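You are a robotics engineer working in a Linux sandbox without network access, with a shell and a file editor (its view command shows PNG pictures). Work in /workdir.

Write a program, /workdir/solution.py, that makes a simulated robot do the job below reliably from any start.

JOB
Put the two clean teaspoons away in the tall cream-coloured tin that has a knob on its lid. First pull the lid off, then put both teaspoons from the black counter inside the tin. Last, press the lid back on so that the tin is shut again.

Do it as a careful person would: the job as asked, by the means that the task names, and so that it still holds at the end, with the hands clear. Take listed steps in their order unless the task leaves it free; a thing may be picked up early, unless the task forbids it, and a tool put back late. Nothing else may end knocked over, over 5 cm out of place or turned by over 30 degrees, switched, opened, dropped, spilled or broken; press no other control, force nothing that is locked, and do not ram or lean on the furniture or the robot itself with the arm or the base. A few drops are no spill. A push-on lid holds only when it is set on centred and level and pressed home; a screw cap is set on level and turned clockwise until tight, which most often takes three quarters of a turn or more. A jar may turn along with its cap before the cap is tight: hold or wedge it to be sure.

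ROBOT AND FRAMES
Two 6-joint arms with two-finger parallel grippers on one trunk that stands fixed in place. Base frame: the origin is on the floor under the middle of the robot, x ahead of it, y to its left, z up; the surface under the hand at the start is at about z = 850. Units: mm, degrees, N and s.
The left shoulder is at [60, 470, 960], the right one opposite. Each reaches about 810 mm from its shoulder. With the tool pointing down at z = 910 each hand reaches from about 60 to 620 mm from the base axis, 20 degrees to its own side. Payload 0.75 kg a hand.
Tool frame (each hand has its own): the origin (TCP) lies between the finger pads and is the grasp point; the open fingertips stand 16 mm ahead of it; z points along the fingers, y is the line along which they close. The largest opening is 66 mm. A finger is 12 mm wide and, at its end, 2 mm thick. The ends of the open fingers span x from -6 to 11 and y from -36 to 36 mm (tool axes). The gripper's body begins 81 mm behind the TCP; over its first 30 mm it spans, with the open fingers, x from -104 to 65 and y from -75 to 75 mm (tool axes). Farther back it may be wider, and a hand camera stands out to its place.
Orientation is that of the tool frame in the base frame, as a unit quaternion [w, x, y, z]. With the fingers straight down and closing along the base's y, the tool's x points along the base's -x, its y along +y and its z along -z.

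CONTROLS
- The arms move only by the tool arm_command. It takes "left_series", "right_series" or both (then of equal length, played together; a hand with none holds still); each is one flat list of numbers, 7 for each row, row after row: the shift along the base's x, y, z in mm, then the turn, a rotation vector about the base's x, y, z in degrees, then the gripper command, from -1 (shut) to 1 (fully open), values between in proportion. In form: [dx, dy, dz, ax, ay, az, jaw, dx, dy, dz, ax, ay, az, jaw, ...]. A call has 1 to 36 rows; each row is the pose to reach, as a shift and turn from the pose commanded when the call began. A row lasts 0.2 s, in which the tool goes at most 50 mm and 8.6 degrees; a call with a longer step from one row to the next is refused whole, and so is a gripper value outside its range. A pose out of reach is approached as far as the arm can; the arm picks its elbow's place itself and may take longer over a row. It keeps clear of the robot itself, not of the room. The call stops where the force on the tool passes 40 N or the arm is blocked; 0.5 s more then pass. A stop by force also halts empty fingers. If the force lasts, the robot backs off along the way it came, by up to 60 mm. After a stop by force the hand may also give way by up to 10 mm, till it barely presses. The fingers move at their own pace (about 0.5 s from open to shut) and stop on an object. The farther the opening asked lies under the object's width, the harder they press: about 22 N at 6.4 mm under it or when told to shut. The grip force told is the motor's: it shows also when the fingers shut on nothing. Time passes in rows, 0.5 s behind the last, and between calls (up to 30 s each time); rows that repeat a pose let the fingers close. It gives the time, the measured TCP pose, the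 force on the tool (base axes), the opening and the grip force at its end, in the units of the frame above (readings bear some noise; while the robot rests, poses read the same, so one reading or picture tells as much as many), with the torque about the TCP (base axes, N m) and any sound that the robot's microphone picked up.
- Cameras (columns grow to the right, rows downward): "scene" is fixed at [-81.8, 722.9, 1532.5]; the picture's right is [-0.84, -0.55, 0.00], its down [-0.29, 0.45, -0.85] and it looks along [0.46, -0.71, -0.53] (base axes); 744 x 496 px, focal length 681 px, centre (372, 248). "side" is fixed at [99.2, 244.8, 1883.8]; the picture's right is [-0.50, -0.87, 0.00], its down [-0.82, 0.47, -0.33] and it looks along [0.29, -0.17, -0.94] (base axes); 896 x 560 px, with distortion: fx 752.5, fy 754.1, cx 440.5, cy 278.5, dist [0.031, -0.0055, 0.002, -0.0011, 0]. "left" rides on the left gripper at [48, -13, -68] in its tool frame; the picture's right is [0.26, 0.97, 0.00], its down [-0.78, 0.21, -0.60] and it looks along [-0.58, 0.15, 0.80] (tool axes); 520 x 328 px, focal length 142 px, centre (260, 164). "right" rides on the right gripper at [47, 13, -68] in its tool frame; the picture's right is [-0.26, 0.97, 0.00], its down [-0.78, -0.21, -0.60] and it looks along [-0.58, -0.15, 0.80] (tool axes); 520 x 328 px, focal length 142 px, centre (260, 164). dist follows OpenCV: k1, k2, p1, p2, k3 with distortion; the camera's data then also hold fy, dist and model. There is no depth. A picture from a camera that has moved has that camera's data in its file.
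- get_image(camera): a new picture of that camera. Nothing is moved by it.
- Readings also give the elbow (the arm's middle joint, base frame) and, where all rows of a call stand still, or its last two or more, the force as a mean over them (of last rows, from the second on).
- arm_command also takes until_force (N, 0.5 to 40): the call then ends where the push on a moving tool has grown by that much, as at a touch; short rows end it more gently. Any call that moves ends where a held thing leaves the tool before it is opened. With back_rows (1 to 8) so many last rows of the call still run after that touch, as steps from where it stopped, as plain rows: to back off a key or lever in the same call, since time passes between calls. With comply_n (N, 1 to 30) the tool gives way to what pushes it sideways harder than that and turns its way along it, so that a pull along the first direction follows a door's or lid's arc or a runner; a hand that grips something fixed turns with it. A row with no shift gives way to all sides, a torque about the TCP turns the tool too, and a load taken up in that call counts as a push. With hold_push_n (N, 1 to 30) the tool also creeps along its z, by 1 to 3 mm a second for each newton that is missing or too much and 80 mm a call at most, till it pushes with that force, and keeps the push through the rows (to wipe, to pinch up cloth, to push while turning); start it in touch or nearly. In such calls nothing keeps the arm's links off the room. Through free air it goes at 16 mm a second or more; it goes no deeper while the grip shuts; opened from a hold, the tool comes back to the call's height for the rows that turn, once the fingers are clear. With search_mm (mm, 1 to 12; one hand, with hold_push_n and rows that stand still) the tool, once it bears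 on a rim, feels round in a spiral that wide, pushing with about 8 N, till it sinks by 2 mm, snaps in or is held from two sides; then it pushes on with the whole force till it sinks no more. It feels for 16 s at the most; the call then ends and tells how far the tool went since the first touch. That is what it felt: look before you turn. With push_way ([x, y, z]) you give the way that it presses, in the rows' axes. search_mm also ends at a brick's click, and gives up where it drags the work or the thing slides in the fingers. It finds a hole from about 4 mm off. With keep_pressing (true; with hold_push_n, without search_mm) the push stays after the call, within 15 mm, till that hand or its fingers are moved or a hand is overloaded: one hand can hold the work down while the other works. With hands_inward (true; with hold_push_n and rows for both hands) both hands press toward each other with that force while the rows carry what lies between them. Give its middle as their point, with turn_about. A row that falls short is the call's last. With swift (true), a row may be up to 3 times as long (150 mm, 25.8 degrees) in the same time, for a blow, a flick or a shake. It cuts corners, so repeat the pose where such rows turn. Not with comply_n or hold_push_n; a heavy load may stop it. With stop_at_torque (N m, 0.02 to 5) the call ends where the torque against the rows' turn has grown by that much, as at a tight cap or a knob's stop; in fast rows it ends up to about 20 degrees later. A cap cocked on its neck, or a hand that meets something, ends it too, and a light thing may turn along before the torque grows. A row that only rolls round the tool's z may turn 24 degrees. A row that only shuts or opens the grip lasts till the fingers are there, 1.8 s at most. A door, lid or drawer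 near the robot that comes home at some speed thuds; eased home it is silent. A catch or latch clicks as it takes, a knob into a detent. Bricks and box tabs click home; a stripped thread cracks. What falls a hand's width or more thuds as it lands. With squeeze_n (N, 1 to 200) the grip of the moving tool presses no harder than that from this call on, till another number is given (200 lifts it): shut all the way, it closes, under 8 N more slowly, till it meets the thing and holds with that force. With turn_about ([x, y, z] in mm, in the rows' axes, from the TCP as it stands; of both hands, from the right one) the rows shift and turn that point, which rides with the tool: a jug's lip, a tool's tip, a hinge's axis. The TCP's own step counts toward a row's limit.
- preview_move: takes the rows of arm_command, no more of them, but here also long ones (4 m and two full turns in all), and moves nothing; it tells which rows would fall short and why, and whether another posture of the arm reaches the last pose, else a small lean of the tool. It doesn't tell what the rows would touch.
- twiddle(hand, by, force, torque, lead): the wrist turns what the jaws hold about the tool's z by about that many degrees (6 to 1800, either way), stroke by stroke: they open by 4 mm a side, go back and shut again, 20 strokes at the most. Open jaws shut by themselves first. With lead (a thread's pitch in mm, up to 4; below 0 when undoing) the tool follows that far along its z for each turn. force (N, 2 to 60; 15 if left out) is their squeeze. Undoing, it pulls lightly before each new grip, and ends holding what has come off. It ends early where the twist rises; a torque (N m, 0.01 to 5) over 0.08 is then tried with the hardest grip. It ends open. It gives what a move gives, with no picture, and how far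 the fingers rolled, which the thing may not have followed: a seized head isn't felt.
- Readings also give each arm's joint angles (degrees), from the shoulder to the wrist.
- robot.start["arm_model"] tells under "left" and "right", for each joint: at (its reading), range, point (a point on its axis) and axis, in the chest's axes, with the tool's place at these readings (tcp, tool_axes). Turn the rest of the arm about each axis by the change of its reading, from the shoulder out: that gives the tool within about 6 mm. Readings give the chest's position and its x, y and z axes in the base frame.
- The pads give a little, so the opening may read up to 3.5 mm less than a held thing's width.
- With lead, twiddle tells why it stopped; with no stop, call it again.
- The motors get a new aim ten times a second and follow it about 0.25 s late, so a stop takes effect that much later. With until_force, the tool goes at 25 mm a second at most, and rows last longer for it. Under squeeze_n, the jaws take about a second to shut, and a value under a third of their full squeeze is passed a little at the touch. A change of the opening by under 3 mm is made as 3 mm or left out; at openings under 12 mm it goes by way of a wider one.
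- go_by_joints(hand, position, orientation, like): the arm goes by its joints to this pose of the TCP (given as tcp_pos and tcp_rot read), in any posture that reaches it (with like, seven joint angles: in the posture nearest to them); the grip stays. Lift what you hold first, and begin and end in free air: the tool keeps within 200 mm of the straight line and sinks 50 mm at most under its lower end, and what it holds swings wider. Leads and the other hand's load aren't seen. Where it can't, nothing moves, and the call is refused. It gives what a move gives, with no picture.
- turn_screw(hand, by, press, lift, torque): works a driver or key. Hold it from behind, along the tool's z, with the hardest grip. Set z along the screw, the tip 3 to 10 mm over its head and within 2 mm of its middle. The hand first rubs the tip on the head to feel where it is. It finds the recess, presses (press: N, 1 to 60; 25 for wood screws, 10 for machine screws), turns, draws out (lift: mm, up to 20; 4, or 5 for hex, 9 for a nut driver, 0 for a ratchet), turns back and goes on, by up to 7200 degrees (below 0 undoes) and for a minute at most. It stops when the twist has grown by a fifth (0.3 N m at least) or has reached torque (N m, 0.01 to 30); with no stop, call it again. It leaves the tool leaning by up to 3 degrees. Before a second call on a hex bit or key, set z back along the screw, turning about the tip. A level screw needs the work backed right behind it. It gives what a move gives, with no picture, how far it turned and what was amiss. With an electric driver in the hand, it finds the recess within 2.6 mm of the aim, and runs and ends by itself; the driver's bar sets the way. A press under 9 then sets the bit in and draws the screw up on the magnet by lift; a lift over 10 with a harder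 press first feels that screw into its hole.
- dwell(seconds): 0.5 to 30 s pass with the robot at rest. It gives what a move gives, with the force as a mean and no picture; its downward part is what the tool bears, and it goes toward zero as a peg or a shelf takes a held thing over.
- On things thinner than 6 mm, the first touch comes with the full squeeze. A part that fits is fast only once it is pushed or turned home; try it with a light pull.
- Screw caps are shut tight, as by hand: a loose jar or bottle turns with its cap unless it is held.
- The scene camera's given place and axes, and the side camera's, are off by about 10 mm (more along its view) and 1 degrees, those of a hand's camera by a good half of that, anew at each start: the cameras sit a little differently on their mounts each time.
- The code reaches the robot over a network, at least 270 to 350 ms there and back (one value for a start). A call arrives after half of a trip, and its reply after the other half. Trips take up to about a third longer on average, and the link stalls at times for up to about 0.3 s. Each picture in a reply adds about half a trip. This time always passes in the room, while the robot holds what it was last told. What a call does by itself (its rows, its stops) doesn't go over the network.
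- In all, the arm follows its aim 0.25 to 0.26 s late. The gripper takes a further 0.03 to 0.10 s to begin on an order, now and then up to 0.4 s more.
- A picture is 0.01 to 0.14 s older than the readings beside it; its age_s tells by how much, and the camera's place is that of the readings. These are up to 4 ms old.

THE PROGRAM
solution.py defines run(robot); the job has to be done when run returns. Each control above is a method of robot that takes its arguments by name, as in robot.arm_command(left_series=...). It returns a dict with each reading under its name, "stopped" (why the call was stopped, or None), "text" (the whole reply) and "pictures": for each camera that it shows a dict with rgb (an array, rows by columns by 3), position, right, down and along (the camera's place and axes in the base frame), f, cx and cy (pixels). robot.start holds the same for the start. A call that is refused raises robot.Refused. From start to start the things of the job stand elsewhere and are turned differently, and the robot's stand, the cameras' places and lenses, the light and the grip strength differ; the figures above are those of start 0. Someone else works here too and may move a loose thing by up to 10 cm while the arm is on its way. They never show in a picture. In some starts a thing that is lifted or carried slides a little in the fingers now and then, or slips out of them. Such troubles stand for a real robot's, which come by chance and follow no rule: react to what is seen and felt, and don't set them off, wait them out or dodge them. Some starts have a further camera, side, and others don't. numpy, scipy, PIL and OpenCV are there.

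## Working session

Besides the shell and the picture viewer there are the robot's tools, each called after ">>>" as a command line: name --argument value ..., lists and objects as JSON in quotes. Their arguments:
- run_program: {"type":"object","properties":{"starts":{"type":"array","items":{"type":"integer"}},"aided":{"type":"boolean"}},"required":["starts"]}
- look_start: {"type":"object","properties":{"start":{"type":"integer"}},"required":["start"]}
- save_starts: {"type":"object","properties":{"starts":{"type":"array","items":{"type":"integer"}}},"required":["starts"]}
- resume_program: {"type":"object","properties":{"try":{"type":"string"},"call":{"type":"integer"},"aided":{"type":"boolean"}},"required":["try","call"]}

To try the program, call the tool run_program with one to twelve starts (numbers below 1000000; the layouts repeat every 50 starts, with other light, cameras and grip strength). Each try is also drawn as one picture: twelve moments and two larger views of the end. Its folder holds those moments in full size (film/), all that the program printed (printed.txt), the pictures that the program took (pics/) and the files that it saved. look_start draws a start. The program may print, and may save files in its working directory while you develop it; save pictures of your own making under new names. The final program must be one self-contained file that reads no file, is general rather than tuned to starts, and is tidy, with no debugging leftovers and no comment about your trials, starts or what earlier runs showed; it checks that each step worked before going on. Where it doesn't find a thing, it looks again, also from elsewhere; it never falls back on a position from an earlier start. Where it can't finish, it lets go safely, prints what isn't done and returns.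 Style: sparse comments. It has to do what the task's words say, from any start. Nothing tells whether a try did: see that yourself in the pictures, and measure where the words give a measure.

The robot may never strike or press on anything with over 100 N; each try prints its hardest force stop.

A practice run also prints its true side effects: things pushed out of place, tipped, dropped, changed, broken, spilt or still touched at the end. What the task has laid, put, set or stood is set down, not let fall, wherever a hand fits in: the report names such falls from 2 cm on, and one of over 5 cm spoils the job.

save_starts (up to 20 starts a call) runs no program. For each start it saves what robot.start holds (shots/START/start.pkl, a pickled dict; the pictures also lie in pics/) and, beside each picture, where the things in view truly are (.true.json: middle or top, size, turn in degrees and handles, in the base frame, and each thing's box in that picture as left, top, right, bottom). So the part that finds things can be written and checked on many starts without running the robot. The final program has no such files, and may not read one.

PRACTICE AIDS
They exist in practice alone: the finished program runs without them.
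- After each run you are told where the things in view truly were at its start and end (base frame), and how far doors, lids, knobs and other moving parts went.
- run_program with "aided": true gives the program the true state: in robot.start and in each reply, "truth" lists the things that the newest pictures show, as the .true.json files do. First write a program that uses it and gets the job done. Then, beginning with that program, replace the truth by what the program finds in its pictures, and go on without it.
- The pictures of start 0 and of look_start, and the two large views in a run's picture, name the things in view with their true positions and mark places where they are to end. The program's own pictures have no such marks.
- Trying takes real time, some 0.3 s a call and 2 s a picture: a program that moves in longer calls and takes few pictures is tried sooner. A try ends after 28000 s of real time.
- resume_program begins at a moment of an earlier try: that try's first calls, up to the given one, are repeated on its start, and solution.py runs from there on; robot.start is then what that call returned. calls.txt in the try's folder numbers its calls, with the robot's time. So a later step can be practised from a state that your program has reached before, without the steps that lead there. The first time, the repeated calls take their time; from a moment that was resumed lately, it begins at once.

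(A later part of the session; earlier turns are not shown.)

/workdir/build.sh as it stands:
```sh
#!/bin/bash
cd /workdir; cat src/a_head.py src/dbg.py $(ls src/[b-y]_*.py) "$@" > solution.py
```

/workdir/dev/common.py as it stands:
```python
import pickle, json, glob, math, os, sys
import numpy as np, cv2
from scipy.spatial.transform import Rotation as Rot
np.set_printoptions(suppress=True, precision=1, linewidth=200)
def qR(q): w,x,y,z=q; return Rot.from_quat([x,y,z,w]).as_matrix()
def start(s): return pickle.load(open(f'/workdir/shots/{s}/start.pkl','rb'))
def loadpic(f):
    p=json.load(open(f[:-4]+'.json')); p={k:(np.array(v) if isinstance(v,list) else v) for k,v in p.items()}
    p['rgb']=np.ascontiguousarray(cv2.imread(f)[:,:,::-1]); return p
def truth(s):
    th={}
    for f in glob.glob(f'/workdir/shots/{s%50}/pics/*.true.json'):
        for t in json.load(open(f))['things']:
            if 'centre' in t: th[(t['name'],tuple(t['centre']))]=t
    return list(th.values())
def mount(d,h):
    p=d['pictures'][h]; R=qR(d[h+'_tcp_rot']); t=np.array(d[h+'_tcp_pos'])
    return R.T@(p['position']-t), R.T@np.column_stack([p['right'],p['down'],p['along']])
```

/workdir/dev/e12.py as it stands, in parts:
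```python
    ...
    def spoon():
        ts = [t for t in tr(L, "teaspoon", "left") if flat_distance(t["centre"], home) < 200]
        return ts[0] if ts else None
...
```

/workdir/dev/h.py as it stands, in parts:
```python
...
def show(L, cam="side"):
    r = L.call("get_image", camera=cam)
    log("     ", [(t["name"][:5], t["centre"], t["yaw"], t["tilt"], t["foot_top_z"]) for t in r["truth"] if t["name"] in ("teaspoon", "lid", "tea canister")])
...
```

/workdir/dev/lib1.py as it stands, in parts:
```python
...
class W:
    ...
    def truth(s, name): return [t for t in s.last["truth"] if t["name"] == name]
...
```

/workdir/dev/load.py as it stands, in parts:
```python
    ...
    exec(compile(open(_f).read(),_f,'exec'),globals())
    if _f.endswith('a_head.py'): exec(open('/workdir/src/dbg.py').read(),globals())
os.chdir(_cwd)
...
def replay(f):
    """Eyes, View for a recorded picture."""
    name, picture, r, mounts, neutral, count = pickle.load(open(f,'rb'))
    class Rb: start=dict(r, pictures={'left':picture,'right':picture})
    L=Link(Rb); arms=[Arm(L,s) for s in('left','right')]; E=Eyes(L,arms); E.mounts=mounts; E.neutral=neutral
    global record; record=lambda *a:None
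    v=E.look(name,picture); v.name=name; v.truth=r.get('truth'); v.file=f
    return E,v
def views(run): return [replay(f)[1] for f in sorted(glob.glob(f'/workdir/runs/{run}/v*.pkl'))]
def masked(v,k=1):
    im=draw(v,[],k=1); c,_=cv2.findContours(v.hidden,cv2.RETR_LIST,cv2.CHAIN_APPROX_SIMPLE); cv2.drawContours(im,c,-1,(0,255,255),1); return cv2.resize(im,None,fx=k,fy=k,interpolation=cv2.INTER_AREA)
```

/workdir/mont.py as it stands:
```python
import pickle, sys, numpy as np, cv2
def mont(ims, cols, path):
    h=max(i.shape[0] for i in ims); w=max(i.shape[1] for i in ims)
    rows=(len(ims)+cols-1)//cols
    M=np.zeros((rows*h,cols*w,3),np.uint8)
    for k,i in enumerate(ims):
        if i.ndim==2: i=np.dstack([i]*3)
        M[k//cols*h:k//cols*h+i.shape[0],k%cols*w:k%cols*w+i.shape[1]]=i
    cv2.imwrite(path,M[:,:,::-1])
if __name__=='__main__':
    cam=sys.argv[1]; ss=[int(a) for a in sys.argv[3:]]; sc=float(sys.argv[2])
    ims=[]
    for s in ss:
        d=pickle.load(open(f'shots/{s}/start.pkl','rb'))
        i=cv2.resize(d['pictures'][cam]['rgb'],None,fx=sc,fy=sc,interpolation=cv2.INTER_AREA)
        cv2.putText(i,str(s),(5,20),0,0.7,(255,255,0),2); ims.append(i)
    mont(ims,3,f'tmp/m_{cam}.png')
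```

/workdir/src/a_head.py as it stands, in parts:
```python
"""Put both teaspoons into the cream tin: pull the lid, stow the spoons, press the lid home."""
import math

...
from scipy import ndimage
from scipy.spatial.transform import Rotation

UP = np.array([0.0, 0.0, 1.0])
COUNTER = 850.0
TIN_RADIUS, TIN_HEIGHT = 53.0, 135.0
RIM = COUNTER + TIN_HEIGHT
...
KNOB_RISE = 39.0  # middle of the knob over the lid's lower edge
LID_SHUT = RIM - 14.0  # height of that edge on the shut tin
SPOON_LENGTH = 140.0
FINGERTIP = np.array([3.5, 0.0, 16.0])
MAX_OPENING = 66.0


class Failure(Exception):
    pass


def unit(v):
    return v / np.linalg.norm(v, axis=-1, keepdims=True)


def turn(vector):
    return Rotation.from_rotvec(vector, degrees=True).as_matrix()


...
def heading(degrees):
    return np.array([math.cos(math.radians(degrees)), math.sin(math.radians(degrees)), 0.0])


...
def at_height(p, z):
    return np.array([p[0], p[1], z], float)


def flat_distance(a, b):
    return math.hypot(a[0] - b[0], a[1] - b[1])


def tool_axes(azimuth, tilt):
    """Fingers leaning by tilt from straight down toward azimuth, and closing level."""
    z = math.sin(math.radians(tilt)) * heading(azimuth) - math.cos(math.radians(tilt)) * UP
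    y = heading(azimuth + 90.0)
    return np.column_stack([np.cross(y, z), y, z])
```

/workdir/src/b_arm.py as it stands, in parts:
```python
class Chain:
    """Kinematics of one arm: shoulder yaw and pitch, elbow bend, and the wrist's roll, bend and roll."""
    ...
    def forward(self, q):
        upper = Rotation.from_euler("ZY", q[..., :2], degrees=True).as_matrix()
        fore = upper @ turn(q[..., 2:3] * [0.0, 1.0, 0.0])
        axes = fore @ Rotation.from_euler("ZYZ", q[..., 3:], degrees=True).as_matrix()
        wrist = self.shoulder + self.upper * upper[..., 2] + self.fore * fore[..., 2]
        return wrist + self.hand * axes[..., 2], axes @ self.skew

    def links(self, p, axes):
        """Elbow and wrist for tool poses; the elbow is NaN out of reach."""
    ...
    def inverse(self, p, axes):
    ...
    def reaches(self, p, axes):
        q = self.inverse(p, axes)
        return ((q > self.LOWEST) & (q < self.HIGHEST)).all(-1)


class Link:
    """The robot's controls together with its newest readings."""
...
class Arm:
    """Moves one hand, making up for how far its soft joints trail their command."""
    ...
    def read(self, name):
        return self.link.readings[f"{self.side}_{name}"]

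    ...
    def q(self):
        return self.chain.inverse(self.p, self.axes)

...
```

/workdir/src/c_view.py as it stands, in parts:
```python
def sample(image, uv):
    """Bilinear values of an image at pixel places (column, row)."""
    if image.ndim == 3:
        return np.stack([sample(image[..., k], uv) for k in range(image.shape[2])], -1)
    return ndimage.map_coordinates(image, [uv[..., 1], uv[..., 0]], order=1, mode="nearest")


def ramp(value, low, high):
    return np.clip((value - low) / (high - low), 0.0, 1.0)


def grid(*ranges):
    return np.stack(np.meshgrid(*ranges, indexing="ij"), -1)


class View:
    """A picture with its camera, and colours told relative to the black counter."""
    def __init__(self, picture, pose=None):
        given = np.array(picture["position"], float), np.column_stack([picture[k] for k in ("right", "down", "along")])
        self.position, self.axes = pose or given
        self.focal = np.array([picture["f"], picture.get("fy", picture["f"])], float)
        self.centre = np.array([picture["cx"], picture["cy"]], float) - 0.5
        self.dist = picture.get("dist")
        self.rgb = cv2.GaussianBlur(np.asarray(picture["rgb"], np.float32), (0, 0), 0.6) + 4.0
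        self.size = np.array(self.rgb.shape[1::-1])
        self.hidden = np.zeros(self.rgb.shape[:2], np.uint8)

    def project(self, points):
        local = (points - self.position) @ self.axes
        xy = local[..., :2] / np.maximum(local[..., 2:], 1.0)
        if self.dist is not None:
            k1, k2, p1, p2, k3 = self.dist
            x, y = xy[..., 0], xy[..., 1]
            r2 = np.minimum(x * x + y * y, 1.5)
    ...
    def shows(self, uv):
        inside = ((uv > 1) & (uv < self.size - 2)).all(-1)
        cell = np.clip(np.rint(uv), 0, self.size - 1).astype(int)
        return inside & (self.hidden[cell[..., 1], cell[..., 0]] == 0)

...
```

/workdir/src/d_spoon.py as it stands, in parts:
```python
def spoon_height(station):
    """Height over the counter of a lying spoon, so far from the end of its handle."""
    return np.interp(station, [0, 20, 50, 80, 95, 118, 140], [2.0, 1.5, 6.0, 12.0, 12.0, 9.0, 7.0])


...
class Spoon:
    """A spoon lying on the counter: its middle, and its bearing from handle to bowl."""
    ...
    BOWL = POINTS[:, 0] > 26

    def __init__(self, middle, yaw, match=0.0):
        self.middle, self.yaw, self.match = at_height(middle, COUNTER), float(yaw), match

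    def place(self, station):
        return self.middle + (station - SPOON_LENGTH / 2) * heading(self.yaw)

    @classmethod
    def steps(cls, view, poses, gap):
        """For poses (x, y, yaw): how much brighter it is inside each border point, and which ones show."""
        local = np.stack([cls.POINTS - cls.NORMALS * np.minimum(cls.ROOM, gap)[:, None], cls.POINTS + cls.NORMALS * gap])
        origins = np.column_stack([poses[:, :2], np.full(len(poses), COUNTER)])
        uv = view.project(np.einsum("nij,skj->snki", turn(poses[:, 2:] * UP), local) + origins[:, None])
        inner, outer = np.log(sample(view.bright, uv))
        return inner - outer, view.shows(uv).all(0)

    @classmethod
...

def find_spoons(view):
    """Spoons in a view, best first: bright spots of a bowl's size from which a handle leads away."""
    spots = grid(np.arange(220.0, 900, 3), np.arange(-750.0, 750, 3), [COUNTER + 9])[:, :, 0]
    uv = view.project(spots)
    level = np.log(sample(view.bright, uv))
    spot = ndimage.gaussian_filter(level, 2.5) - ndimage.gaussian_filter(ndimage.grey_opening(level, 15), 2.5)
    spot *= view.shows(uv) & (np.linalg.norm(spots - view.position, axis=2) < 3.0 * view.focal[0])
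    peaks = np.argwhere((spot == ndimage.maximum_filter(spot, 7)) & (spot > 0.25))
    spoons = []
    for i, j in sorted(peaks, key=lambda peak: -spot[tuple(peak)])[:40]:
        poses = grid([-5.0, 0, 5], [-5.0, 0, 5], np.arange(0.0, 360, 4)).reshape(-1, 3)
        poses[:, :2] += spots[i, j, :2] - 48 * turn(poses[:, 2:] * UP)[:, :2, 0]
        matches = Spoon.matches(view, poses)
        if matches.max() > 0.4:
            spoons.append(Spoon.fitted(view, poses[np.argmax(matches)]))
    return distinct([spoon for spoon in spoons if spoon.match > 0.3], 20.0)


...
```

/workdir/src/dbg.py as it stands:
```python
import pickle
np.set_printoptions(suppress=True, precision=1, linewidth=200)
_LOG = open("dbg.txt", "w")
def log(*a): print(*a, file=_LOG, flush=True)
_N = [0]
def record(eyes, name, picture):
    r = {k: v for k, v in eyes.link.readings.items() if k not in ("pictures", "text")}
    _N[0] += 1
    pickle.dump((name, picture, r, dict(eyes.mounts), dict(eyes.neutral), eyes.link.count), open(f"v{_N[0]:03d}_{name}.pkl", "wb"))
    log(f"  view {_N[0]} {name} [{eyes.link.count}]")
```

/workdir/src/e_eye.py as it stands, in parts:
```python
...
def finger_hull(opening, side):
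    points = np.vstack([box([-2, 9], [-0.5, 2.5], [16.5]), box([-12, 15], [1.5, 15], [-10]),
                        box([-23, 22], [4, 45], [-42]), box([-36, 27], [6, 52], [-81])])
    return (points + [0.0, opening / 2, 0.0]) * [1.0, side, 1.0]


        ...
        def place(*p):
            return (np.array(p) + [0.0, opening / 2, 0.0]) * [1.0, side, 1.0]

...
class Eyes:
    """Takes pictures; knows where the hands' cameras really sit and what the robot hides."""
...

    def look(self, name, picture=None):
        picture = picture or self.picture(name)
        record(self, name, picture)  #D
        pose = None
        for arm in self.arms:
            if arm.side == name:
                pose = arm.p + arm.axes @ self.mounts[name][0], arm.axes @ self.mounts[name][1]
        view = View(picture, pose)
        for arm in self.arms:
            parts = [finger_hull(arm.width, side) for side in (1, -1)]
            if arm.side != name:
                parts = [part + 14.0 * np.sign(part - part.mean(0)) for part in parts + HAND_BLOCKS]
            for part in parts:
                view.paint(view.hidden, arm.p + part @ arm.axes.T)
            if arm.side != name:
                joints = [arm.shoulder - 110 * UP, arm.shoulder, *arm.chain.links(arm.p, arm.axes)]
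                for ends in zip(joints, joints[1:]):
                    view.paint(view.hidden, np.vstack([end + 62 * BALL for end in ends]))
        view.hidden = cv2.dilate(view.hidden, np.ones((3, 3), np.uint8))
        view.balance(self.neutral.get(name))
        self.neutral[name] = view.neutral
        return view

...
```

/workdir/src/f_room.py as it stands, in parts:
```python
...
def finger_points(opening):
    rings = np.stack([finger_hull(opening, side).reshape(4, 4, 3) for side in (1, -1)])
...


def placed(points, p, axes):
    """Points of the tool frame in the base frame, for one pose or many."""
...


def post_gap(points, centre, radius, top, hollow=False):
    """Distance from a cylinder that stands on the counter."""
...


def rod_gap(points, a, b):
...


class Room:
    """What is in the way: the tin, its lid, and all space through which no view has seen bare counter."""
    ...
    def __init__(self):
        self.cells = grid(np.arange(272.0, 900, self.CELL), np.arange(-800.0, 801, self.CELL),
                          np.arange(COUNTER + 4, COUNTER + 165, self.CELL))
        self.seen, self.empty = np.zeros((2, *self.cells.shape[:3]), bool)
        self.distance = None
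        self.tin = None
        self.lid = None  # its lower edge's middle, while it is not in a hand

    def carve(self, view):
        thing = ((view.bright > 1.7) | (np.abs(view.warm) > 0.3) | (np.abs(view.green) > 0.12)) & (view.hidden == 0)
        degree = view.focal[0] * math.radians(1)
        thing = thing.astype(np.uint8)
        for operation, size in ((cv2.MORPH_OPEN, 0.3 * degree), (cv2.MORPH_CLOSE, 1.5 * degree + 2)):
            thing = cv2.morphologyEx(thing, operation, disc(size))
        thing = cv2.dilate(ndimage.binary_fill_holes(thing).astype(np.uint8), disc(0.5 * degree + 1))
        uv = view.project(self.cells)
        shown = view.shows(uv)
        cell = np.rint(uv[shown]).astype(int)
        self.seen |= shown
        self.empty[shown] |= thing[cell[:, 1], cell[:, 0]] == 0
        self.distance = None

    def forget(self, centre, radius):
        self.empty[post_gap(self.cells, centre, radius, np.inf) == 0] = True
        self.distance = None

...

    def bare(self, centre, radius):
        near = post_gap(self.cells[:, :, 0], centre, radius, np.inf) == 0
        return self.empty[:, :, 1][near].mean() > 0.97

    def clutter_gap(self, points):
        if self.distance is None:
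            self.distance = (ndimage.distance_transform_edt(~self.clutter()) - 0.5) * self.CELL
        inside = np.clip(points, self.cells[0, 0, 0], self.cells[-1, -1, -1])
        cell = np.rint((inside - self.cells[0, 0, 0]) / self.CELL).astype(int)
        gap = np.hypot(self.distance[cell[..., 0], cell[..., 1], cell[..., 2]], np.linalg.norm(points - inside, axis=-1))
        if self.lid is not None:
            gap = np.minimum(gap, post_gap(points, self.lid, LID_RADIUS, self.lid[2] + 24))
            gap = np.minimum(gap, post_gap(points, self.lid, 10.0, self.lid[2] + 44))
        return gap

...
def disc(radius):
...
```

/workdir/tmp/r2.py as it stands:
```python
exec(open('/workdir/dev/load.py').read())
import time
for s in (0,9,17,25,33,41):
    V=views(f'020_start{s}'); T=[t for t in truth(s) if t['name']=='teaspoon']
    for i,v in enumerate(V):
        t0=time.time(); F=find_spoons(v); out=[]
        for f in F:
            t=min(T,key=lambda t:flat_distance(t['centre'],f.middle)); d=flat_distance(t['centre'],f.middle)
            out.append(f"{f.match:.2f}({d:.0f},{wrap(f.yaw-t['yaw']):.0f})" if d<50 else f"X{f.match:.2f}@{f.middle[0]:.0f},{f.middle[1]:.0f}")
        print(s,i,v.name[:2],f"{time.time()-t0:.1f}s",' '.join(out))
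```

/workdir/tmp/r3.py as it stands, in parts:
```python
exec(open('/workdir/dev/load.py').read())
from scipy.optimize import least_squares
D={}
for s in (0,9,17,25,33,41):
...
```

View /workdir/tmp/s.png

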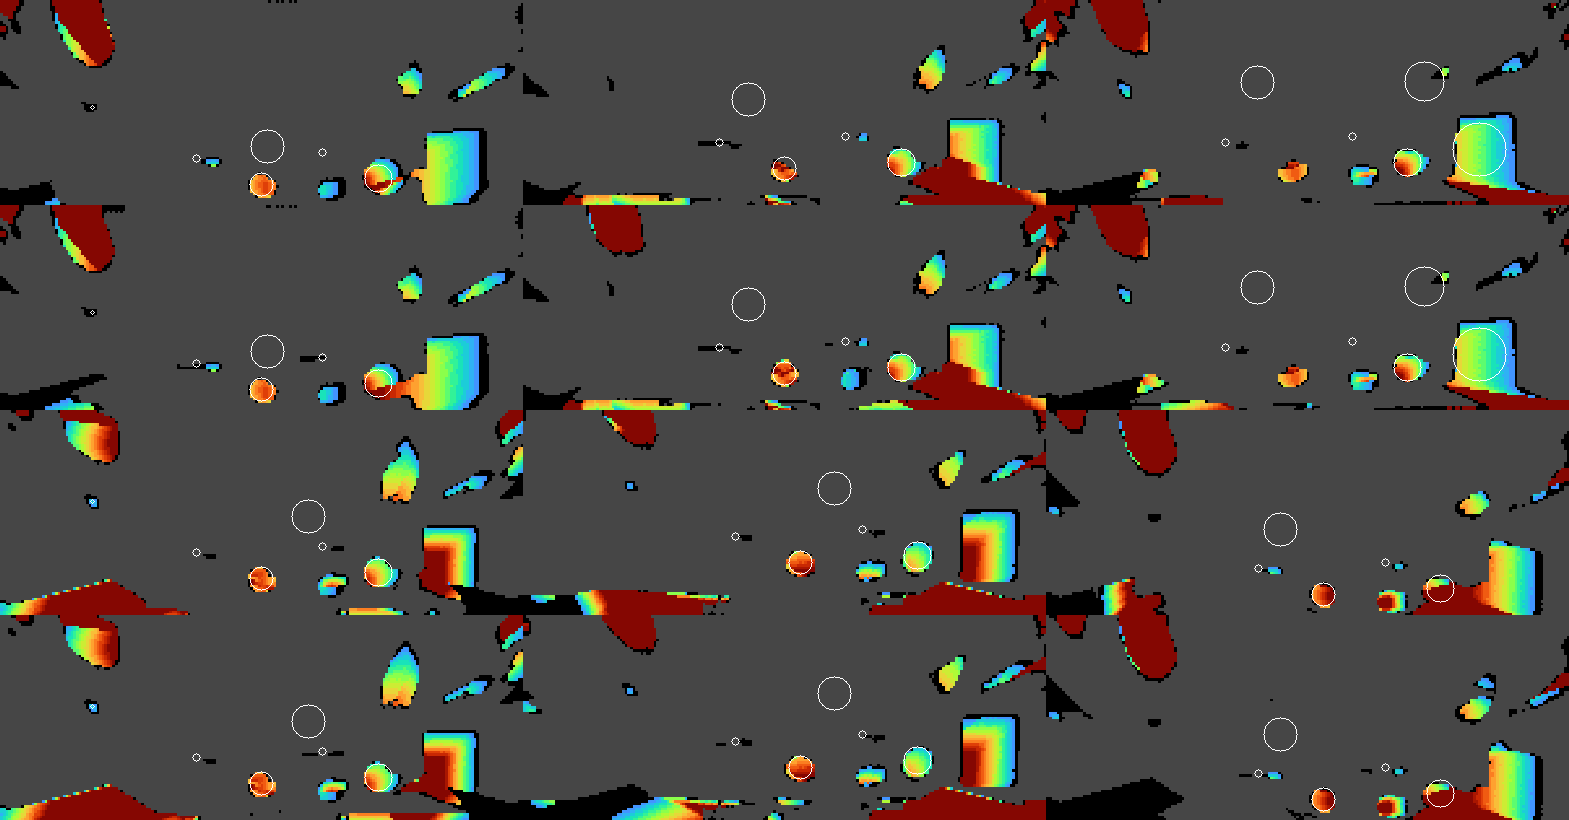

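```bash
cd /workdir; cat > tmp/r7.py <<'E'
exec(open('/workdir/dev/load.py').read())
ims=[]
for s,idx in ((17,(4,5,7,8)),(9,(4,7,8,9))):
    V=views(f'020_start{s}')
    for i in idx:
        view=V[i]
        thing = ((view.bright > 1.7) | (np.abs(view.warm) > 0.3) | (np.abs(view.green) > 0.12)) & (view.hidden == 0)
        degree = view.focal[0] * math.radians(1); thing = thing.astype(np.uint8)
        for operation, size in ((cv2.MORPH_OPEN, 0.3 * degree), (cv2.MORPH_CLOSE, 1.5 * degree + 2)):
            thing = cv2.morphologyEx(thing, operation, disc(size))
        thing = cv2.dilate(ndimage.binary_fill_holes(thing).astype(np.uint8), disc(0.5 * degree + 1))
        im=masked(view); c,_=cv2.findContours(thing,cv2.RETR_LIST,cv2.CHAIN_APPROX_SIMPLE); cv2.drawContours(im,c,-1,(255,0,0),1)
        ims.append(cv2.resize(im,(400,256),interpolation=cv2.INTER_AREA))
mont(ims,4,'/workdir/tmp/s.png')
E
python3 tmp/r7.py
```

```text
(no output)
```

View /workdir/tmp/s.png

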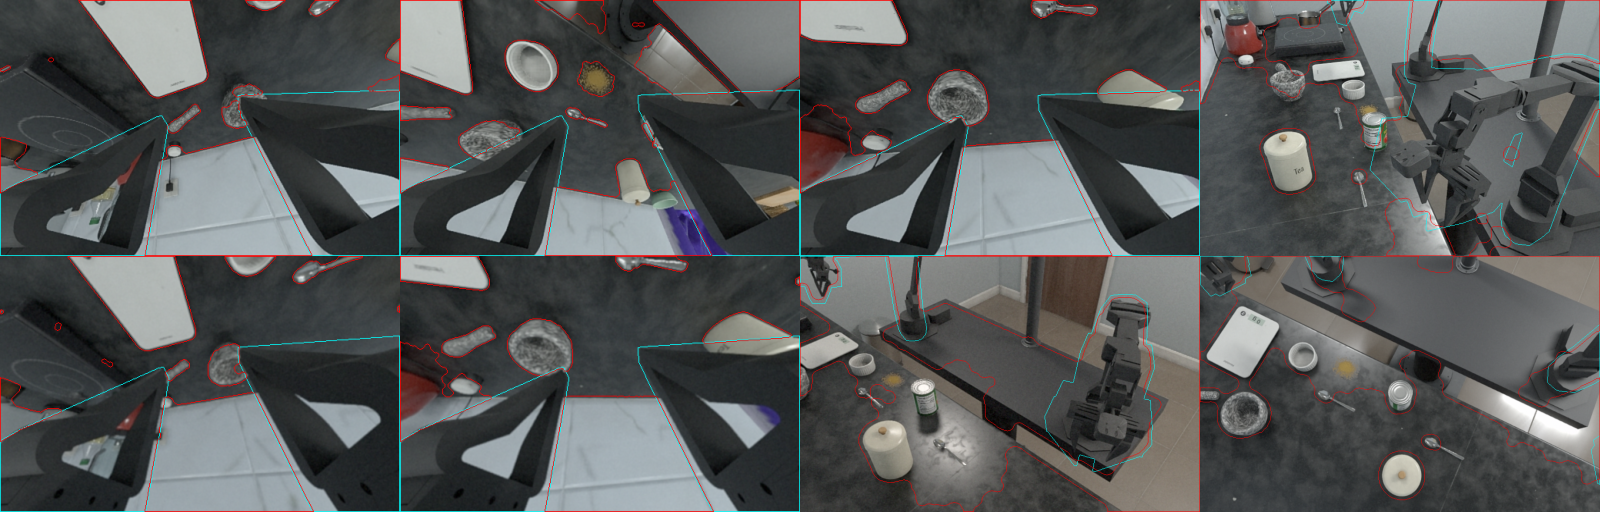

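```bash
cd /workdir; python3 - <<'E'
p='src/f_room.py'; s=open(p).read()
a=s.index('    def carve(self, view):'); b=s.index('    def forget(')
s=s[:a]+'''    def carve(self, view):
        thing = (view.bright > 1.7) | (np.abs(view.warm) > 0.3) | (np.abs(view.green) > 0.12)
        thing = cv2.morphologyEx(thing.astype(np.uint8), cv2.MORPH_OPEN, disc(1)) | view.hidden
        thing = cv2.morphologyEx(thing, cv2.MORPH_CLOSE, disc(6))
        _, patches, stats, _ = cv2.connectedComponentsWithStats(1 - thing)
        thing = cv2.dilate(thing | (stats[patches, cv2.CC_STAT_AREA] < 1200), disc(2))
        uv = view.project(self.cells)
        shown = view.shows(uv)
        cell = np.rint(uv[shown]).astype(int)
        empty = np.zeros_like(shown)
        empty[shown] = thing[cell[:, 1], cell[:, 0]] == 0
        self.seen |= shown
        self.empty |= empty
        self.space = np.maximum(self.space, self.CELL * ndimage.distance_transform_edt(np.pad(empty[..., 0], 1))[1:-1, 1:-1])
        self.distance = None

'''+s[b:]
a=s.index('    def bare('); b=s.index('    def clutter_gap(')
s=s[:a]+'''    def bare_spots(self, radius):
        spots = self.cells[::2, ::2, 0][self.space[::2, ::2] >= radius]
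        return spots - 4 * UP

'''+s[b:]
s=s.replace('''        self.distance = None
        self.tin = None''','''        self.space = np.zeros(self.cells.shape[:2])  # radius of bare counter that one view showed about each place
        self.distance = None
        self.tin = None''')
open(p,'w').write(s)

p='src/d_spoon.py'; s=open(p).read()
a=s.index('    @classmethod\n    def steps'); b=s.index('def find_spoons')
s=s[:a]+'''    def spine(self):
        stations = np.linspace(0.0, SPOON_LENGTH, 15)
        return self.place(stations[:, None]) + spoon_height(stations)[:, None] * UP

    @classmethod
    def levels(cls, view, poses, gap):
        """For poses (x, y, yaw): the brightness just inside and outside each border point, and which ones show."""
        local = np.stack([cls.POINTS - cls.NORMALS * np.minimum(cls.ROOM, gap)[:, None], cls.POINTS + cls.NORMALS * gap])
        origins = np.column_stack([poses[:, :2], np.full(len(poses), COUNTER)])
        uv = view.project(np.einsum("nij,skj->snki", turn(poses[:, 2:] * UP), local) + origins[:, None])
        return *np.log(sample(view.bright, uv)), view.shows(uv).all(0)

    @classmethod
    def matches(cls, view, poses, unseen=0.3):
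        inner, outer, shown = cls.levels(view, poses, 5.0)
        plain = ramp(inner - outer, 0.05, 0.5) * ramp(outer - np.median(outer, axis=1, keepdims=True), 0.8, 0.4)
        plain = np.where(shown, plain, unseen)
        return np.minimum(plain[:, cls.BOWL].mean(1), plain[:, ~cls.BOWL].mean(1)) * (shown.mean(1) > 0.3)

    @classmethod
    def fitted(cls, view, pose, unseen=0.3):
        pixel = np.linalg.norm(at_height(pose, COUNTER) - view.position) / view.focal[0]
        for stride in (3.0, 2.0, 1.0, 0.5):
            poses = pose + stride * grid(*[np.arange(-2, 3)] * 3).reshape(-1, 3)
            inner, outer, shown = cls.levels(view, poses, max(1.5 * pixel, 1.2 + stride))
            pose = poses[np.argmax((np.tanh(inner - outer) * shown).sum(1) / np.maximum(shown.sum(1), 12))]
        return cls(pose, pose[2], float(cls.matches(view, pose[None], unseen)[0]))

    def refitted(self, view):
        """The same spoon in a close view that may show only a part of it."""
        return self.fitted(view, np.array([*self.middle[:2], self.yaw]), unseen=0.9)


'''+s[b:]
s=s.replace("if spoon.match > 0.3], 20.0)","if spoon.match > 0.55], 20.0)").replace("if matches.max() > 0.4:","if matches.max() > 0.45:")
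open(p,'w').write(s)

p='src/e_eye.py'; s=open(p).read()
s=s.replace('''        view = View(picture, pose)
        for arm in self.arms:
            parts''','''        view = View(picture, pose)
        view.tool = next(((arm.p, arm.axes) for arm in self.arms if arm.side == name), None)
        for arm in self.arms:
            parts''')
s=s.replace('''    def look(self, name, picture=None):
        picture = picture or self.picture(name)
''','''    def look(self, name, picture=None):  #D
    #F def look(self, name):
        picture = picture or self.picture(name)  #D
        #F picture = self.picture(name)
''')
s+='''def hand_skew(sightings):
    """The turn from a hand's axes as read to its true ones that makes its views of the upright tin agree."""
    def misfit(state):
        skew, errors = turn(state[:3]), [state[:3] / 4]
        for view, tin in sightings:
            p, axes = view.tool
            change = axes @ skew @ axes.T
            ray = change @ (tin.origin - view.position)
            error = p + change @ (tin.origin - p) - at_height(state[3:], RIM)
            along = error @ unit(ray)
            errors += [(error - along * unit(ray)) / 3, [along / (0.03 * np.linalg.norm(ray))],
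                       np.degrees((change @ tin.axis)[:2]) / 2.5]
        return np.concatenate(errors)

    return turn(least_squares(misfit, [0.0, 0.0, 0.0, *sightings[0][1].origin[:2]], loss="soft_l1").x[:3])


'''
open(p,'w').write(s)
p='src/a_head.py'; s=open(p).read()
s=s.replace("from scipy.spatial","from scipy.optimize import least_squares\nfrom scipy.spatial")
s=s.replace('''class Failure(Exception):
    pass
''','''class Failure(Exception):
    """A step did not work."""
''')
open(p,'w').write(s)
p='src/c_view.py'; s=open(p).read()
s=s.replace('''        self.hidden = np.zeros(self.rgb.shape[:2], np.uint8)
''','''        self.hidden = np.zeros(self.rgb.shape[:2], np.uint8)
        self.tool = None  # pose of the hand that carries the camera

    def unskew(self, change):
        p, axes = self.tool
        swing = axes @ change @ axes.T
        self.position, self.axes, self.tool = p + swing @ (self.position - p), swing @ self.axes, (p, axes @ change)
''')
open(p,'w').write(s)
p='src/dbg.py'; s=open(p).read()
s=s.replace("dict(eyes.neutral), eyes.link.count)","dict(eyes.neutral), (eyes.link.count, [a.chain.skew for a in eyes.arms]))")
open(p,'w').write(s)
p='dev/load.py'; s=open(p).read()
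s=s.replace("    global record;","    if isinstance(count,tuple):\n        for a,k in zip(arms,count[1]): a.unskew(k)\n    global record;")
open(p,'w').write(s)
E
python3 tmp/r2.py | awk '{x="";for(i=5;i<=NF;i++) if($i ~ /^X/) x=x" "$i; else y=y" "$i; if(x!="") print $1,$2,$3,x} END{print y}'; grep -n "mounts" src/e_eye.py
```

```text
0 7 ri  X0.56@584,-489
0 8 sc  X0.57@613,-565
9 1 le  X0.58@437,-2
9 2 le  X0.55@435,1
9 3 le  X0.57@669,589
9 6 ri  X0.66@354,43
17 2 le  X0.59@346,2
17 6 ri  X0.69@357,89
25 2 le  X0.63@355,-29
25 6 ri  X0.60@345,55
33 1 le  X0.56@484,-46
33 2 le  X0.62@428,-111
33 6 ri  X0.56@427,15
41 4 ri  X0.56@652,-418
41 8 sc  X0.59@632,-719 X0.58@617,-679
41 9 si  X0.62@599,-677
 1.00(13,2) 0.75(11,2) 1.00(20,4) 0.82(21,2) 0.78(42,3) 1.00(7,0) 1.00(14,0) 1.00(28,-4) 1.00(31,-5) 0.60(5,-0) 1.00(16,-1) 1.00(14,0) 0.61(6,-2) 0.90(18,1) 1.00(11,1) 0.98(13,0) 0.58(11,-170) 1.00(15,2) 0.80(14,3) 1.00(18,4) 1.00(17,4) 0.65(20,-1) 0.96(15,-0) 0.92(27,0) 1.00(7,0) 1.00(4,0) 1.00(15,-1) 1.00(15,-1) 0.60(14,1) 1.00(5,0) 1.00(8,0) 0.57(8,-174) 1.00(13,2) 0.73(9,1) 1.00(7,1) 1.00(3,1) 0.93(18,0) 1.00(13,0) 1.00(11,1) 1.00(6,-1) 0.93(7,-1) 1.00(10,-1) 1.00(5,0) 1.00(12,1) 0.97(11,2) 1.00(3,0) 1.00(1,0) 1.00(12,6) 0.90(14,5) 0.99(20,-1) 0.82(19,-1) 0.61(11,180) 0.98(21,0) 0.97(25,0) 1.00(11,0) 1.00(11,0)
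40:        self.neutral, self.mounts = {}, {}
43:            self.mounts[arm.side] = arm.axes.T @ (view.position - arm.p), arm.axes.T @ view.axes
56:                pose = arm.p + arm.axes @ self.mounts[name][0], arm.axes @ self.mounts[name][1]
82:        position, axes = self.mounts[arm.side]
126:            self.mounts[arm.side] = mount(state)
```

```bash
cd /workdir; cat > src/g_plan.py <<'E'
@dataclass
class Grasp:
    """How to pinch a spoon: how far from the handle's end, which end leads, and the fingers' lean toward that end."""

    station: float
    bowl_first: bool
    lean: float

    def pose(self, spoon):
        """The tool's pose with the fingertips on the counter."""
        axes = tool_axes(spoon.yaw + 180 * self.bowl_first, -self.lean)
        corners = finger_hull(0.0, 1)[:4] @ axes.T
        pinch = spoon.place(self.station) - at_height(axes @ (FINGERTIP - [0.1 * self.lean, 0.0, 0.0]), 0.0)
        return pinch - corners[:, 2].min() * UP, axes

    def load(self):
        """The held spoon's spine in the tool frame, the leading end first."""
        spoon = Spoon([0.0, 0.0], 0.0)
        p, axes = self.pose(spoon)
        return ((spoon.spine() - p) @ axes)[::-1 if self.bowl_first else 1]

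    @property
    def cost(self):
        return 0.3 * abs(self.lean) + 0.25 * abs(self.station - 40) + 20 * (not self.bowl_first)


GRASPS = [Grasp(station, bowl_first, lean)
          for bowl_first, stations in ((True, (30, 42, 55, 68)), (False, (55, 68, 80)))
          for station in stations for lean in (-30, -15, 0, 12, 24, 36)]


@dataclass
class Drop:
    """A straight way into the tin: the tool's places at its two ends, from the middle of the rim."""

    entry: np.ndarray
    end: np.ndarray
    axes: np.ndarray
    cost: float


class Planner:
    """Finds poses and ways that the arms reach without touching anything."""

    def __init__(self, arms, eyes, room):
        self.arms, self.eyes, self.room = arms, eyes, room

    def other(self, arm):
        return self.arms[arm is self.arms[0]]

    def gaps(self, arm, p, axes, points=None):
        """For tool poses: how near the forearm, the hand and its load come to things or to the other arm."""
        if points is None:
            points = np.vstack([HAND, finger_points(arm.opening), arm.load])
        points = placed(points, p, axes)
        gap = np.minimum(self.room.gap(points), points[..., 2] - COUNTER)
        other = self.other(arm)
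        elbow, wrist = other.chain.links(other.p, other.axes)
        gap = np.minimum(gap, rod_gap(points, elbow, wrist) - 55)
        gap = np.minimum(gap, rod_gap(points, wrist, other.p - 50 * other.axes[:, 2]) - 90)
        elbow, wrist = arm.chain.links(p, axes)
        return np.minimum(gap.min(-1), self.room.gap(0.3 * elbow + 0.7 * wrist) - 40)

    def route(self, arm, p, axes, pace):
        """Postures from the present one to a pose, over an arch as high as needed."""
        if not arm.chain.reaches(p, axes):
            raise Failure(f"the {arm.side} hand cannot reach {np.round(p).tolist()}")
        start, goal, routes = arm.q, arm.chain.inverse(p, axes), []
        for rise in (0, 4, 8, 13, 19, 26, 34):
            raised = np.clip([start, goal] + rise * np.array([0, -1, 0, 0, 1, 0]), Chain.LOWEST, Chain.HIGHEST)
            corners = np.vstack([start, raised, goal] if rise else [start, goal])
            lengths = np.append(0, np.cumsum(np.abs(np.diff(corners, axis=0) / [1, 1, 1, 1.8, 1.8, 1.8]).max(1)))
            parts = np.linspace(0, 1, math.ceil(1.3 * lengths[-1] / pace) + 2)
            parts -= 0.7 * np.sin(2 * np.pi * parts) / (2 * np.pi) * 0.6
            path = np.column_stack([np.interp(parts * lengths[-1], lengths, column) for column in corners.T])
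            places, turns = arm.chain.forward(path)
            gaps = self.gaps(arm, places, turns)
            needed = [gaps[end] - 5 + 0.25 * np.linalg.norm(places - places[end], axis=1) for end in (0, -1)]
            spare = (gaps - np.minimum(28, np.minimum(*needed))).min()
            if spare >= 0:
                return path[1:]
            routes.append((spare, path[1:]))
        spare, path = max(routes, key=lambda route: route[0])
        log("  tight route", spare)  #D
        if spare < -18:
            raise Failure(f"no free way for the {arm.side} hand")
        return path

    def vantage(self, arm, target, swing=0.0, nearest=220):
        """A pose from which the hand's camera sees a place just past the fingertips."""
        azimuth = arm.azimuth(target) + swing
        for distance, dip in itertools.product(range(nearest, 600, 20), (44, 36, 52, 28, 62)):
            axes = tool_axes(azimuth, 76 - dip)
            camera = target - distance * tool_axes(azimuth, 90 - dip)[:, 2]
            p = camera - axes @ self.eyes.mounts[arm.side][0]
            if arm.chain.reaches(p, axes) and self.gaps(arm, p, axes) > 35:
                return p, axes
        raise Failure(f"the {arm.side} hand finds no place to look from")

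    def knob_pose(self, arm, knob, tilt):
        axes = tool_axes(arm.azimuth(knob), tilt)
        return knob - axes @ [3.0, 0.0, 2.0], axes

    def knob_tilt(self, arm):
        """The steepest hold on the knob in which the arm can lift the lid off the tin."""
        for tilt in (48, 52, 56, 60, 64):
            if arm.chain.reaches(*self.knob_pose(arm, at_height(self.room.tin, LID_SHUT + KNOB_RISE + 40), tilt)):
                return tilt
        raise Failure("the tin is out of reach")

    def lid_spot(self, arm, tilt, spoons):
        """A bare place for the lid, near the tin but out of the way of the spoons."""
        tin = self.room.tin
        front = min([tin[0]] + [spoon.middle[0] + 60 for spoon in spoons])
        for radius, apart in ((100, 190), (85, 160), (72, 120)):
            spots = [spot for spot in self.room.bare_spots(radius)
                     if spot[0] >= front and flat_distance(spot, tin) > 150
                     and all(flat_distance(spot, spoon.middle) > apart for spoon in spoons)]
            for spot in sorted(spots, key=lambda spot: flat_distance(spot, tin) + 0.4 * flat_distance(spot, arm.shoulder)):
                p, axes = self.knob_pose(arm, spot + KNOB_RISE * UP, tilt)
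                places = np.array([p, p + 150 * UP, p - 70 * axes[:, 2] + 10 * UP, p + 25 * heading(arm.azimuth(p))])
                if arm.chain.reaches(places, axes).all() and self.gaps(arm, places, axes, HAND).min() > 15:
                    return spot
        raise Failure("no free place for the lid")

    def grasp_gap(self, arm, grasp, spoon):
        """How much room a grasp and the way down to it leave; negative where the arm cannot do it."""
        p, axes = grasp.pose(spoon)
        places = p + np.array([0.0, 35, 70, 105])[:, None] * UP
        if not arm.chain.reaches(places, axes).all() or not arm.chain.reaches(p - 12 * UP, axes):
            return -1.0
        fingers = placed(finger_points(SPOON_OPENING), places, axes)
        return min(self.gaps(arm, places, axes, HAND).min(), self.room.gap(fingers[fingers[..., 2] > COUNTER + 50]).min(),
                   post_gap(fingers, self.room.tin, TIN_RADIUS, RIM).min())

    def drop(self, arm, load):
        """The way into the tin that lets a held spoon go lowest, slanted so that it settles under the rim."""
        tin, azimuth = self.room.tin, arm.azimuth(self.room.tin)
        ahead, spine = heading(azimuth), load[0] - load[-1]
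        points = np.vstack([HAND, finger_points(RELEASE_OPENING)])
        slant, foot, height, back = grid([-20, -12, 12, 19, 26], np.arange(0.0, 29, 7), np.arange(14.0, 100, 7),
                                         [0.0, 0.5, 1.0]).reshape(-1, 4).T
        foot = foot * np.sign(slant)
        mouth = foot - back * np.tan(np.radians(slant)) * (TIN_HEIGHT + 18 - height)
        axes = turn((math.degrees(math.atan2(spine[2], spine[0])) - slant)[:, None] * heading(azimuth + 90)) @ tool_axes(azimuth, 90)
        end = foot[:, None] * ahead + (height - TIN_HEIGHT)[:, None] * UP - axes @ load[0]
        entry = mouth[:, None] * ahead + 18 * UP - axes @ load[0]
        tail = (end + axes @ load[-1]) @ ahead
        cost = height + 0.8 * np.abs(mouth) + 0.7 * np.abs(np.abs(foot) - 14) + 1.5 * np.maximum(np.abs(tail) - 30, 0)
        usable = (np.abs(mouth) < 25) & (np.abs(tail) < 44)
        for place in (entry + 4 * ahead, end + 4 * ahead):
            usable &= arm.chain.reaches(tin + place, axes)
        for k in sorted(np.flatnonzero(usable), key=lambda k: cost[k]):
            hand = placed(points, tin + np.linspace(end[k], entry[k], 3), axes[k])
            if post_gap(hand, tin, TIN_RADIUS, RIM, hollow=True).min() > 14 and self.room.clutter_gap(hand).min() > 10:
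                return Drop(entry[k], end[k], axes[k], cost[k])
        return None

    def grasps(self, spoon):
        """Possible grasps of a spoon as (cost, arm, grasp), the best first."""
        options = [(self.grasp_gap(arm, grasp, spoon), arm, grasp) for arm in self.arms for grasp in GRASPS]
        return sorted(((grasp.cost + 2 * max(28 - gap, 0), arm, grasp) for gap, arm, grasp in options if gap > 9),
                      key=lambda option: option[0])

    def drop_costs(self):
        drops = {(arm.side, id(grasp)): self.drop(arm, grasp.load()) for arm in self.arms for grasp in GRASPS}
        return {key: drop.cost for key, drop in drops.items() if drop}

    def direct(self, spoon, costs):
        """The best (cost, arm, grasp) that takes a spoon straight into the tin, if there is one."""
        return min(((cost + costs[arm.side, id(grasp)], arm, grasp) for cost, arm, grasp in self.grasps(spoon)
                    if (arm.side, id(grasp)) in costs), key=lambda option: option[0], default=None)


E
sed -i 's/^import math/import itertools\nimport math\nfrom dataclasses import dataclass/; s/^MAX_OPENING = 66.0/MAX_OPENING, SPOON_OPENING, RELEASE_OPENING = 66.0, 32.0, 24.0/' src/a_head.py
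cat > tmp/p1.py <<'E'
exec(open('/workdir/dev/load.py').read())
import time
def world(s,tin=None):
    d=start(s); T=truth(s)
    class Rb: start=d
    L=Link(Rb); arms=[Arm(L,h) for h in('left','right')]; E=Eyes(L,arms); R=Room(); R.seen[:]=True; R.empty[:]=True
    for a,sg in zip(arms,(1,-1)):
        p=a.shoulder+heading(25*sg)*330+200*UP; L.readings[a.side+'_tcp_pos']=p; x,y,z,w=Rotation.from_matrix(tool_axes(25*sg,15)).as_quat(); L.readings[a.side+'_tcp_rot']=[w,x,y,z]
    R.tin=at_height([t for t in T if t['name']=='tea canister'][0]['centre'],RIM) if tin is None else tin
    sp=sorted([Spoon(t['centre'],t['yaw']) for t in T if t['name']=='teaspoon'],key=lambda x:-x.middle[1]); sh=sp[0].middle-[410,200,850]
    for c,r,h in (((330,0),44,130),((350,-360),50,100),((598,-412),65,110),((569,519),30,60),((750,500),90,80),((340,-215),35,45)):
        R.empty[post_gap(R.cells,np.array(c)+sh[:2],r,850+h)==0]=False
    clean=R.empty[...,0]&(R.cells[:,:,0,0]>260+sh[0])
    for x in sp+[None]: clean&=(np.min([np.linalg.norm(R.cells[:,:,0,:2]-q[:2],axis=2) for q in x.spine()],0)>15) if x else post_gap(R.cells[:,:,0],R.tin,60,1e4)>0
    R.space=8*ndimage.distance_transform_edt(np.pad(clean,1))[1:-1,1:-1]
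    return Planner(arms,E,R),sp
if __name__=='__main__':
  for s in range(50):
    t0=time.time(); P,sp=world(s); a=min(P.arms,key=lambda a:flat_distance(a.shoulder,P.room.tin)); tilt=P.knob_tilt(a)
    spot=P.lid_spot(a,tilt,sp); P.room.lid=spot; C=P.drop_costs(); out=[]
    for x in sp:
        o=P.direct(x,C)
        if o is None: out.append(f'NONE({len(P.grasps(x))})'); continue
        c,arm,g=o; d=P.drop(arm,g.load()); tip=d.end+d.axes@g.load()[0]
        out.append(f"{arm.side[0]}{int(flat_distance(arm.shoulder,P.room.tin))} {'B' if g.bowl_first else 'H'}{g.station}/{g.lean} gap{P.grasp_gap(arm,g,x):.0f} h{tip[2]+135:.0f} t{math.degrees(math.acos(-d.axes[2,2])):.0f}")
    print(s,tilt,(spot-P.room.tin)[:2].round(),' | '.join(out),f'{time.time()-t0:.0f}s')
E
python3 tmp/p1.py
```

```text
0 48 [160. -77.] l624 B30/36 gap29 h28 t44 | NONE(4) 1s
1 48 [  55. -148.] l700 B30/24 gap60 h35 t56 | r684 B30/12 gap28 h42 t60 1s
2 48 [ 58. 160.] l657 B30/24 gap60 h35 t56 | r701 H80/0 gap10 h91 t68 1s
3 48 [129.  92.] l637 B30/36 gap29 h28 t44 | r688 B55/12 gap14 h63 t60 1s
4 48 [ 67. 146.] l671 B30/24 gap60 h35 t56 | NONE(6) 1s
5 48 [ 24. 158.] l669 B30/24 gap60 h35 t56 | NONE(14) 1s
6 48 [  68. -148.] l702 B30/12 gap87 h49 t68 | r664 B30/12 gap28 h42 t60 1s
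7 48 [ 56. 157.] l667 B30/24 gap60 h35 t56 | r693 B42/12 gap23 h56 t60 1s
8 48 [ 53. 154.] l679 B30/24 gap60 h35 t56 | r709 B30/12 gap28 h42 t68 1s
9 48 [ 62. 147.] l644 B30/24 gap60 h35 t56 | r787 B55/24 gap20 h84 t80 1s
10 48 [  33. -480.] l820 B30/36 gap29 h63 t75 | r680 B30/12 gap28 h42 t60 1s
11 48 [  39. -158.] l738 B30/12 gap87 h42 t68 | r672 B30/12 gap28 h42 t60 1s
12 48 [  66. -471.] l804 B30/36 gap29 h56 t75 | NONE(1) 1s
13 48 [ 43. 154.] l669 B30/24 gap60 h35 t56 | NONE(17) 1s
14 48 [ 129. -109.] l703 B30/12 gap87 h49 t68 | NONE(4) 1s
15 48 [ 44. 157.] l676 B30/24 gap60 h35 t56 | r702 B30/12 gap23 h42 t60 1s
16 48 [ 72. 145.] l653 B30/24 gap60 h35 t56 | r758 B55/12 gap14 h70 t68 1s
17 48 [ 11. 168.] l665 B30/24 gap60 h35 t56 | NONE(8) 1s
18 48 [138. 102.] l604 B30/36 gap29 h28 t44 | r688 H80/0 gap12 h98 t68 1s
19 48 [127. 104.] l579 B30/36 gap29 h21 t36 | NONE(10) 1s
20 48 [ 34. 164.] l688 B30/24 gap60 h42 t56 | r704 B30/12 gap27 h49 t68 1s
21 48 [  69. -148.] l702 B30/24 gap60 h35 t56 | r686 B30/12 gap15 h42 t60 1s
22 48 [104. 120.] l663 B30/24 gap60 h35 t56 | r697 B42/12 gap10 h56 t60 1s
23 48 [  8. 169.] l701 B30/24 gap60 h35 t56 | r731 B30/12 gap28 h42 t68 1s
24 48 [  47. -155.] l780 B42/36 gap29 h56 t68 | r692 B42/24 gap28 h49 t56 1s
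25 48 [ 102. -447.] l798 B30/36 gap29 h56 t75 | NONE(0) 1s
26 48 [ 103. -126.] l694 B30/24 gap60 h35 t56 | r623 B68/12 gap10 h84 t60 1s
27 48 [  42. -156.] l693 B30/24 gap60 h35 t56 | r688 B42/24 gap28 h49 t56 1s
28 48 [149. -90.] l671 B30/24 gap60 h35 t56 | NONE(4) 1s
29 48 [  20. -163.] l782 B30/36 gap29 h49 t68 | r684 B30/12 gap28 h42 t60 1s
30 48 [  70. -149.] l723 B30/12 gap87 h42 t68 | r642 B30/12 gap28 h42 t60 1s
31 48 [ 68. 151.] l670 B30/24 gap60 h35 t56 | r745 B42/12 gap24 h56 t68 1s
32 48 [  46. -157.] l734 B30/12 gap87 h42 t68 | r666 B30/12 gap28 h42 t60 1s
33 48 [  -1. -469.] NONE(26) | NONE(3) 1s
34 48 [ 60. 160.] l677 B30/24 gap60 h35 t56 | r677 B30/12 gap28 h42 t60 1s
35 48 [ 57. 149.] l675 B30/24 gap60 h35 t56 | r732 B30/12 gap28 h42 t68 1s
36 48 [  66. -150.] l714 B30/12 gap87 h42 t68 | r679 B30/12 gap28 h42 t60 1s
37 48 [ 45. 153.] l695 B30/24 gap60 h35 t56 | r704 B30/12 gap28 h49 t68 1s
38 48 [ 21. 159.] l687 B30/24 gap60 h35 t56 | r751 B42/12 gap23 h56 t68 1s
39 48 [ 83. 138.] l615 B30/36 gap29 h28 t44 | r735 B30/12 gap28 h42 t68 1s
40 48 [  2. 156.] l690 B30/24 gap60 h35 t56 | r778 H68/0 gap12 h98 t76 1s
41 48 [ 93. 141.] l609 B30/36 gap29 h28 t44 | r726 B30/12 gap28 h42 t68 1s
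42 48 [ 110. -112.] l698 B30/24 gap60 h35 t56 | r676 B68/12 gap9 h77 t60 1s
43 48 [  98. -129.] l763 B30/36 gap29 h49 t68 | NONE(1) 1s
44 48 [  61. -148.] l787 B30/36 gap29 h49 t68 | r690 B42/24 gap28 h49 t56 1s
45 48 [ 61. 148.] l669 B30/24 gap60 h35 t56 | r707 B30/12 gap28 h49 t68 1s
46 48 [  30. -156.] l757 B30/36 gap29 h49 t68 | r668 B30/12 gap28 h42 t60 1s
47 48 [ 71. 146.] l614 B30/36 gap29 h28 t44 | r783 B68/24 gap10 h98 t80 1s
48 48 [ 110. -125.] l700 B30/12 gap87 h42 t60 | NONE(4) 1s
49 48 [ 33. 156.] l678 B30/24 gap60 h35 t56 | r767 B55/36 gap14 h70 t68 1s
```

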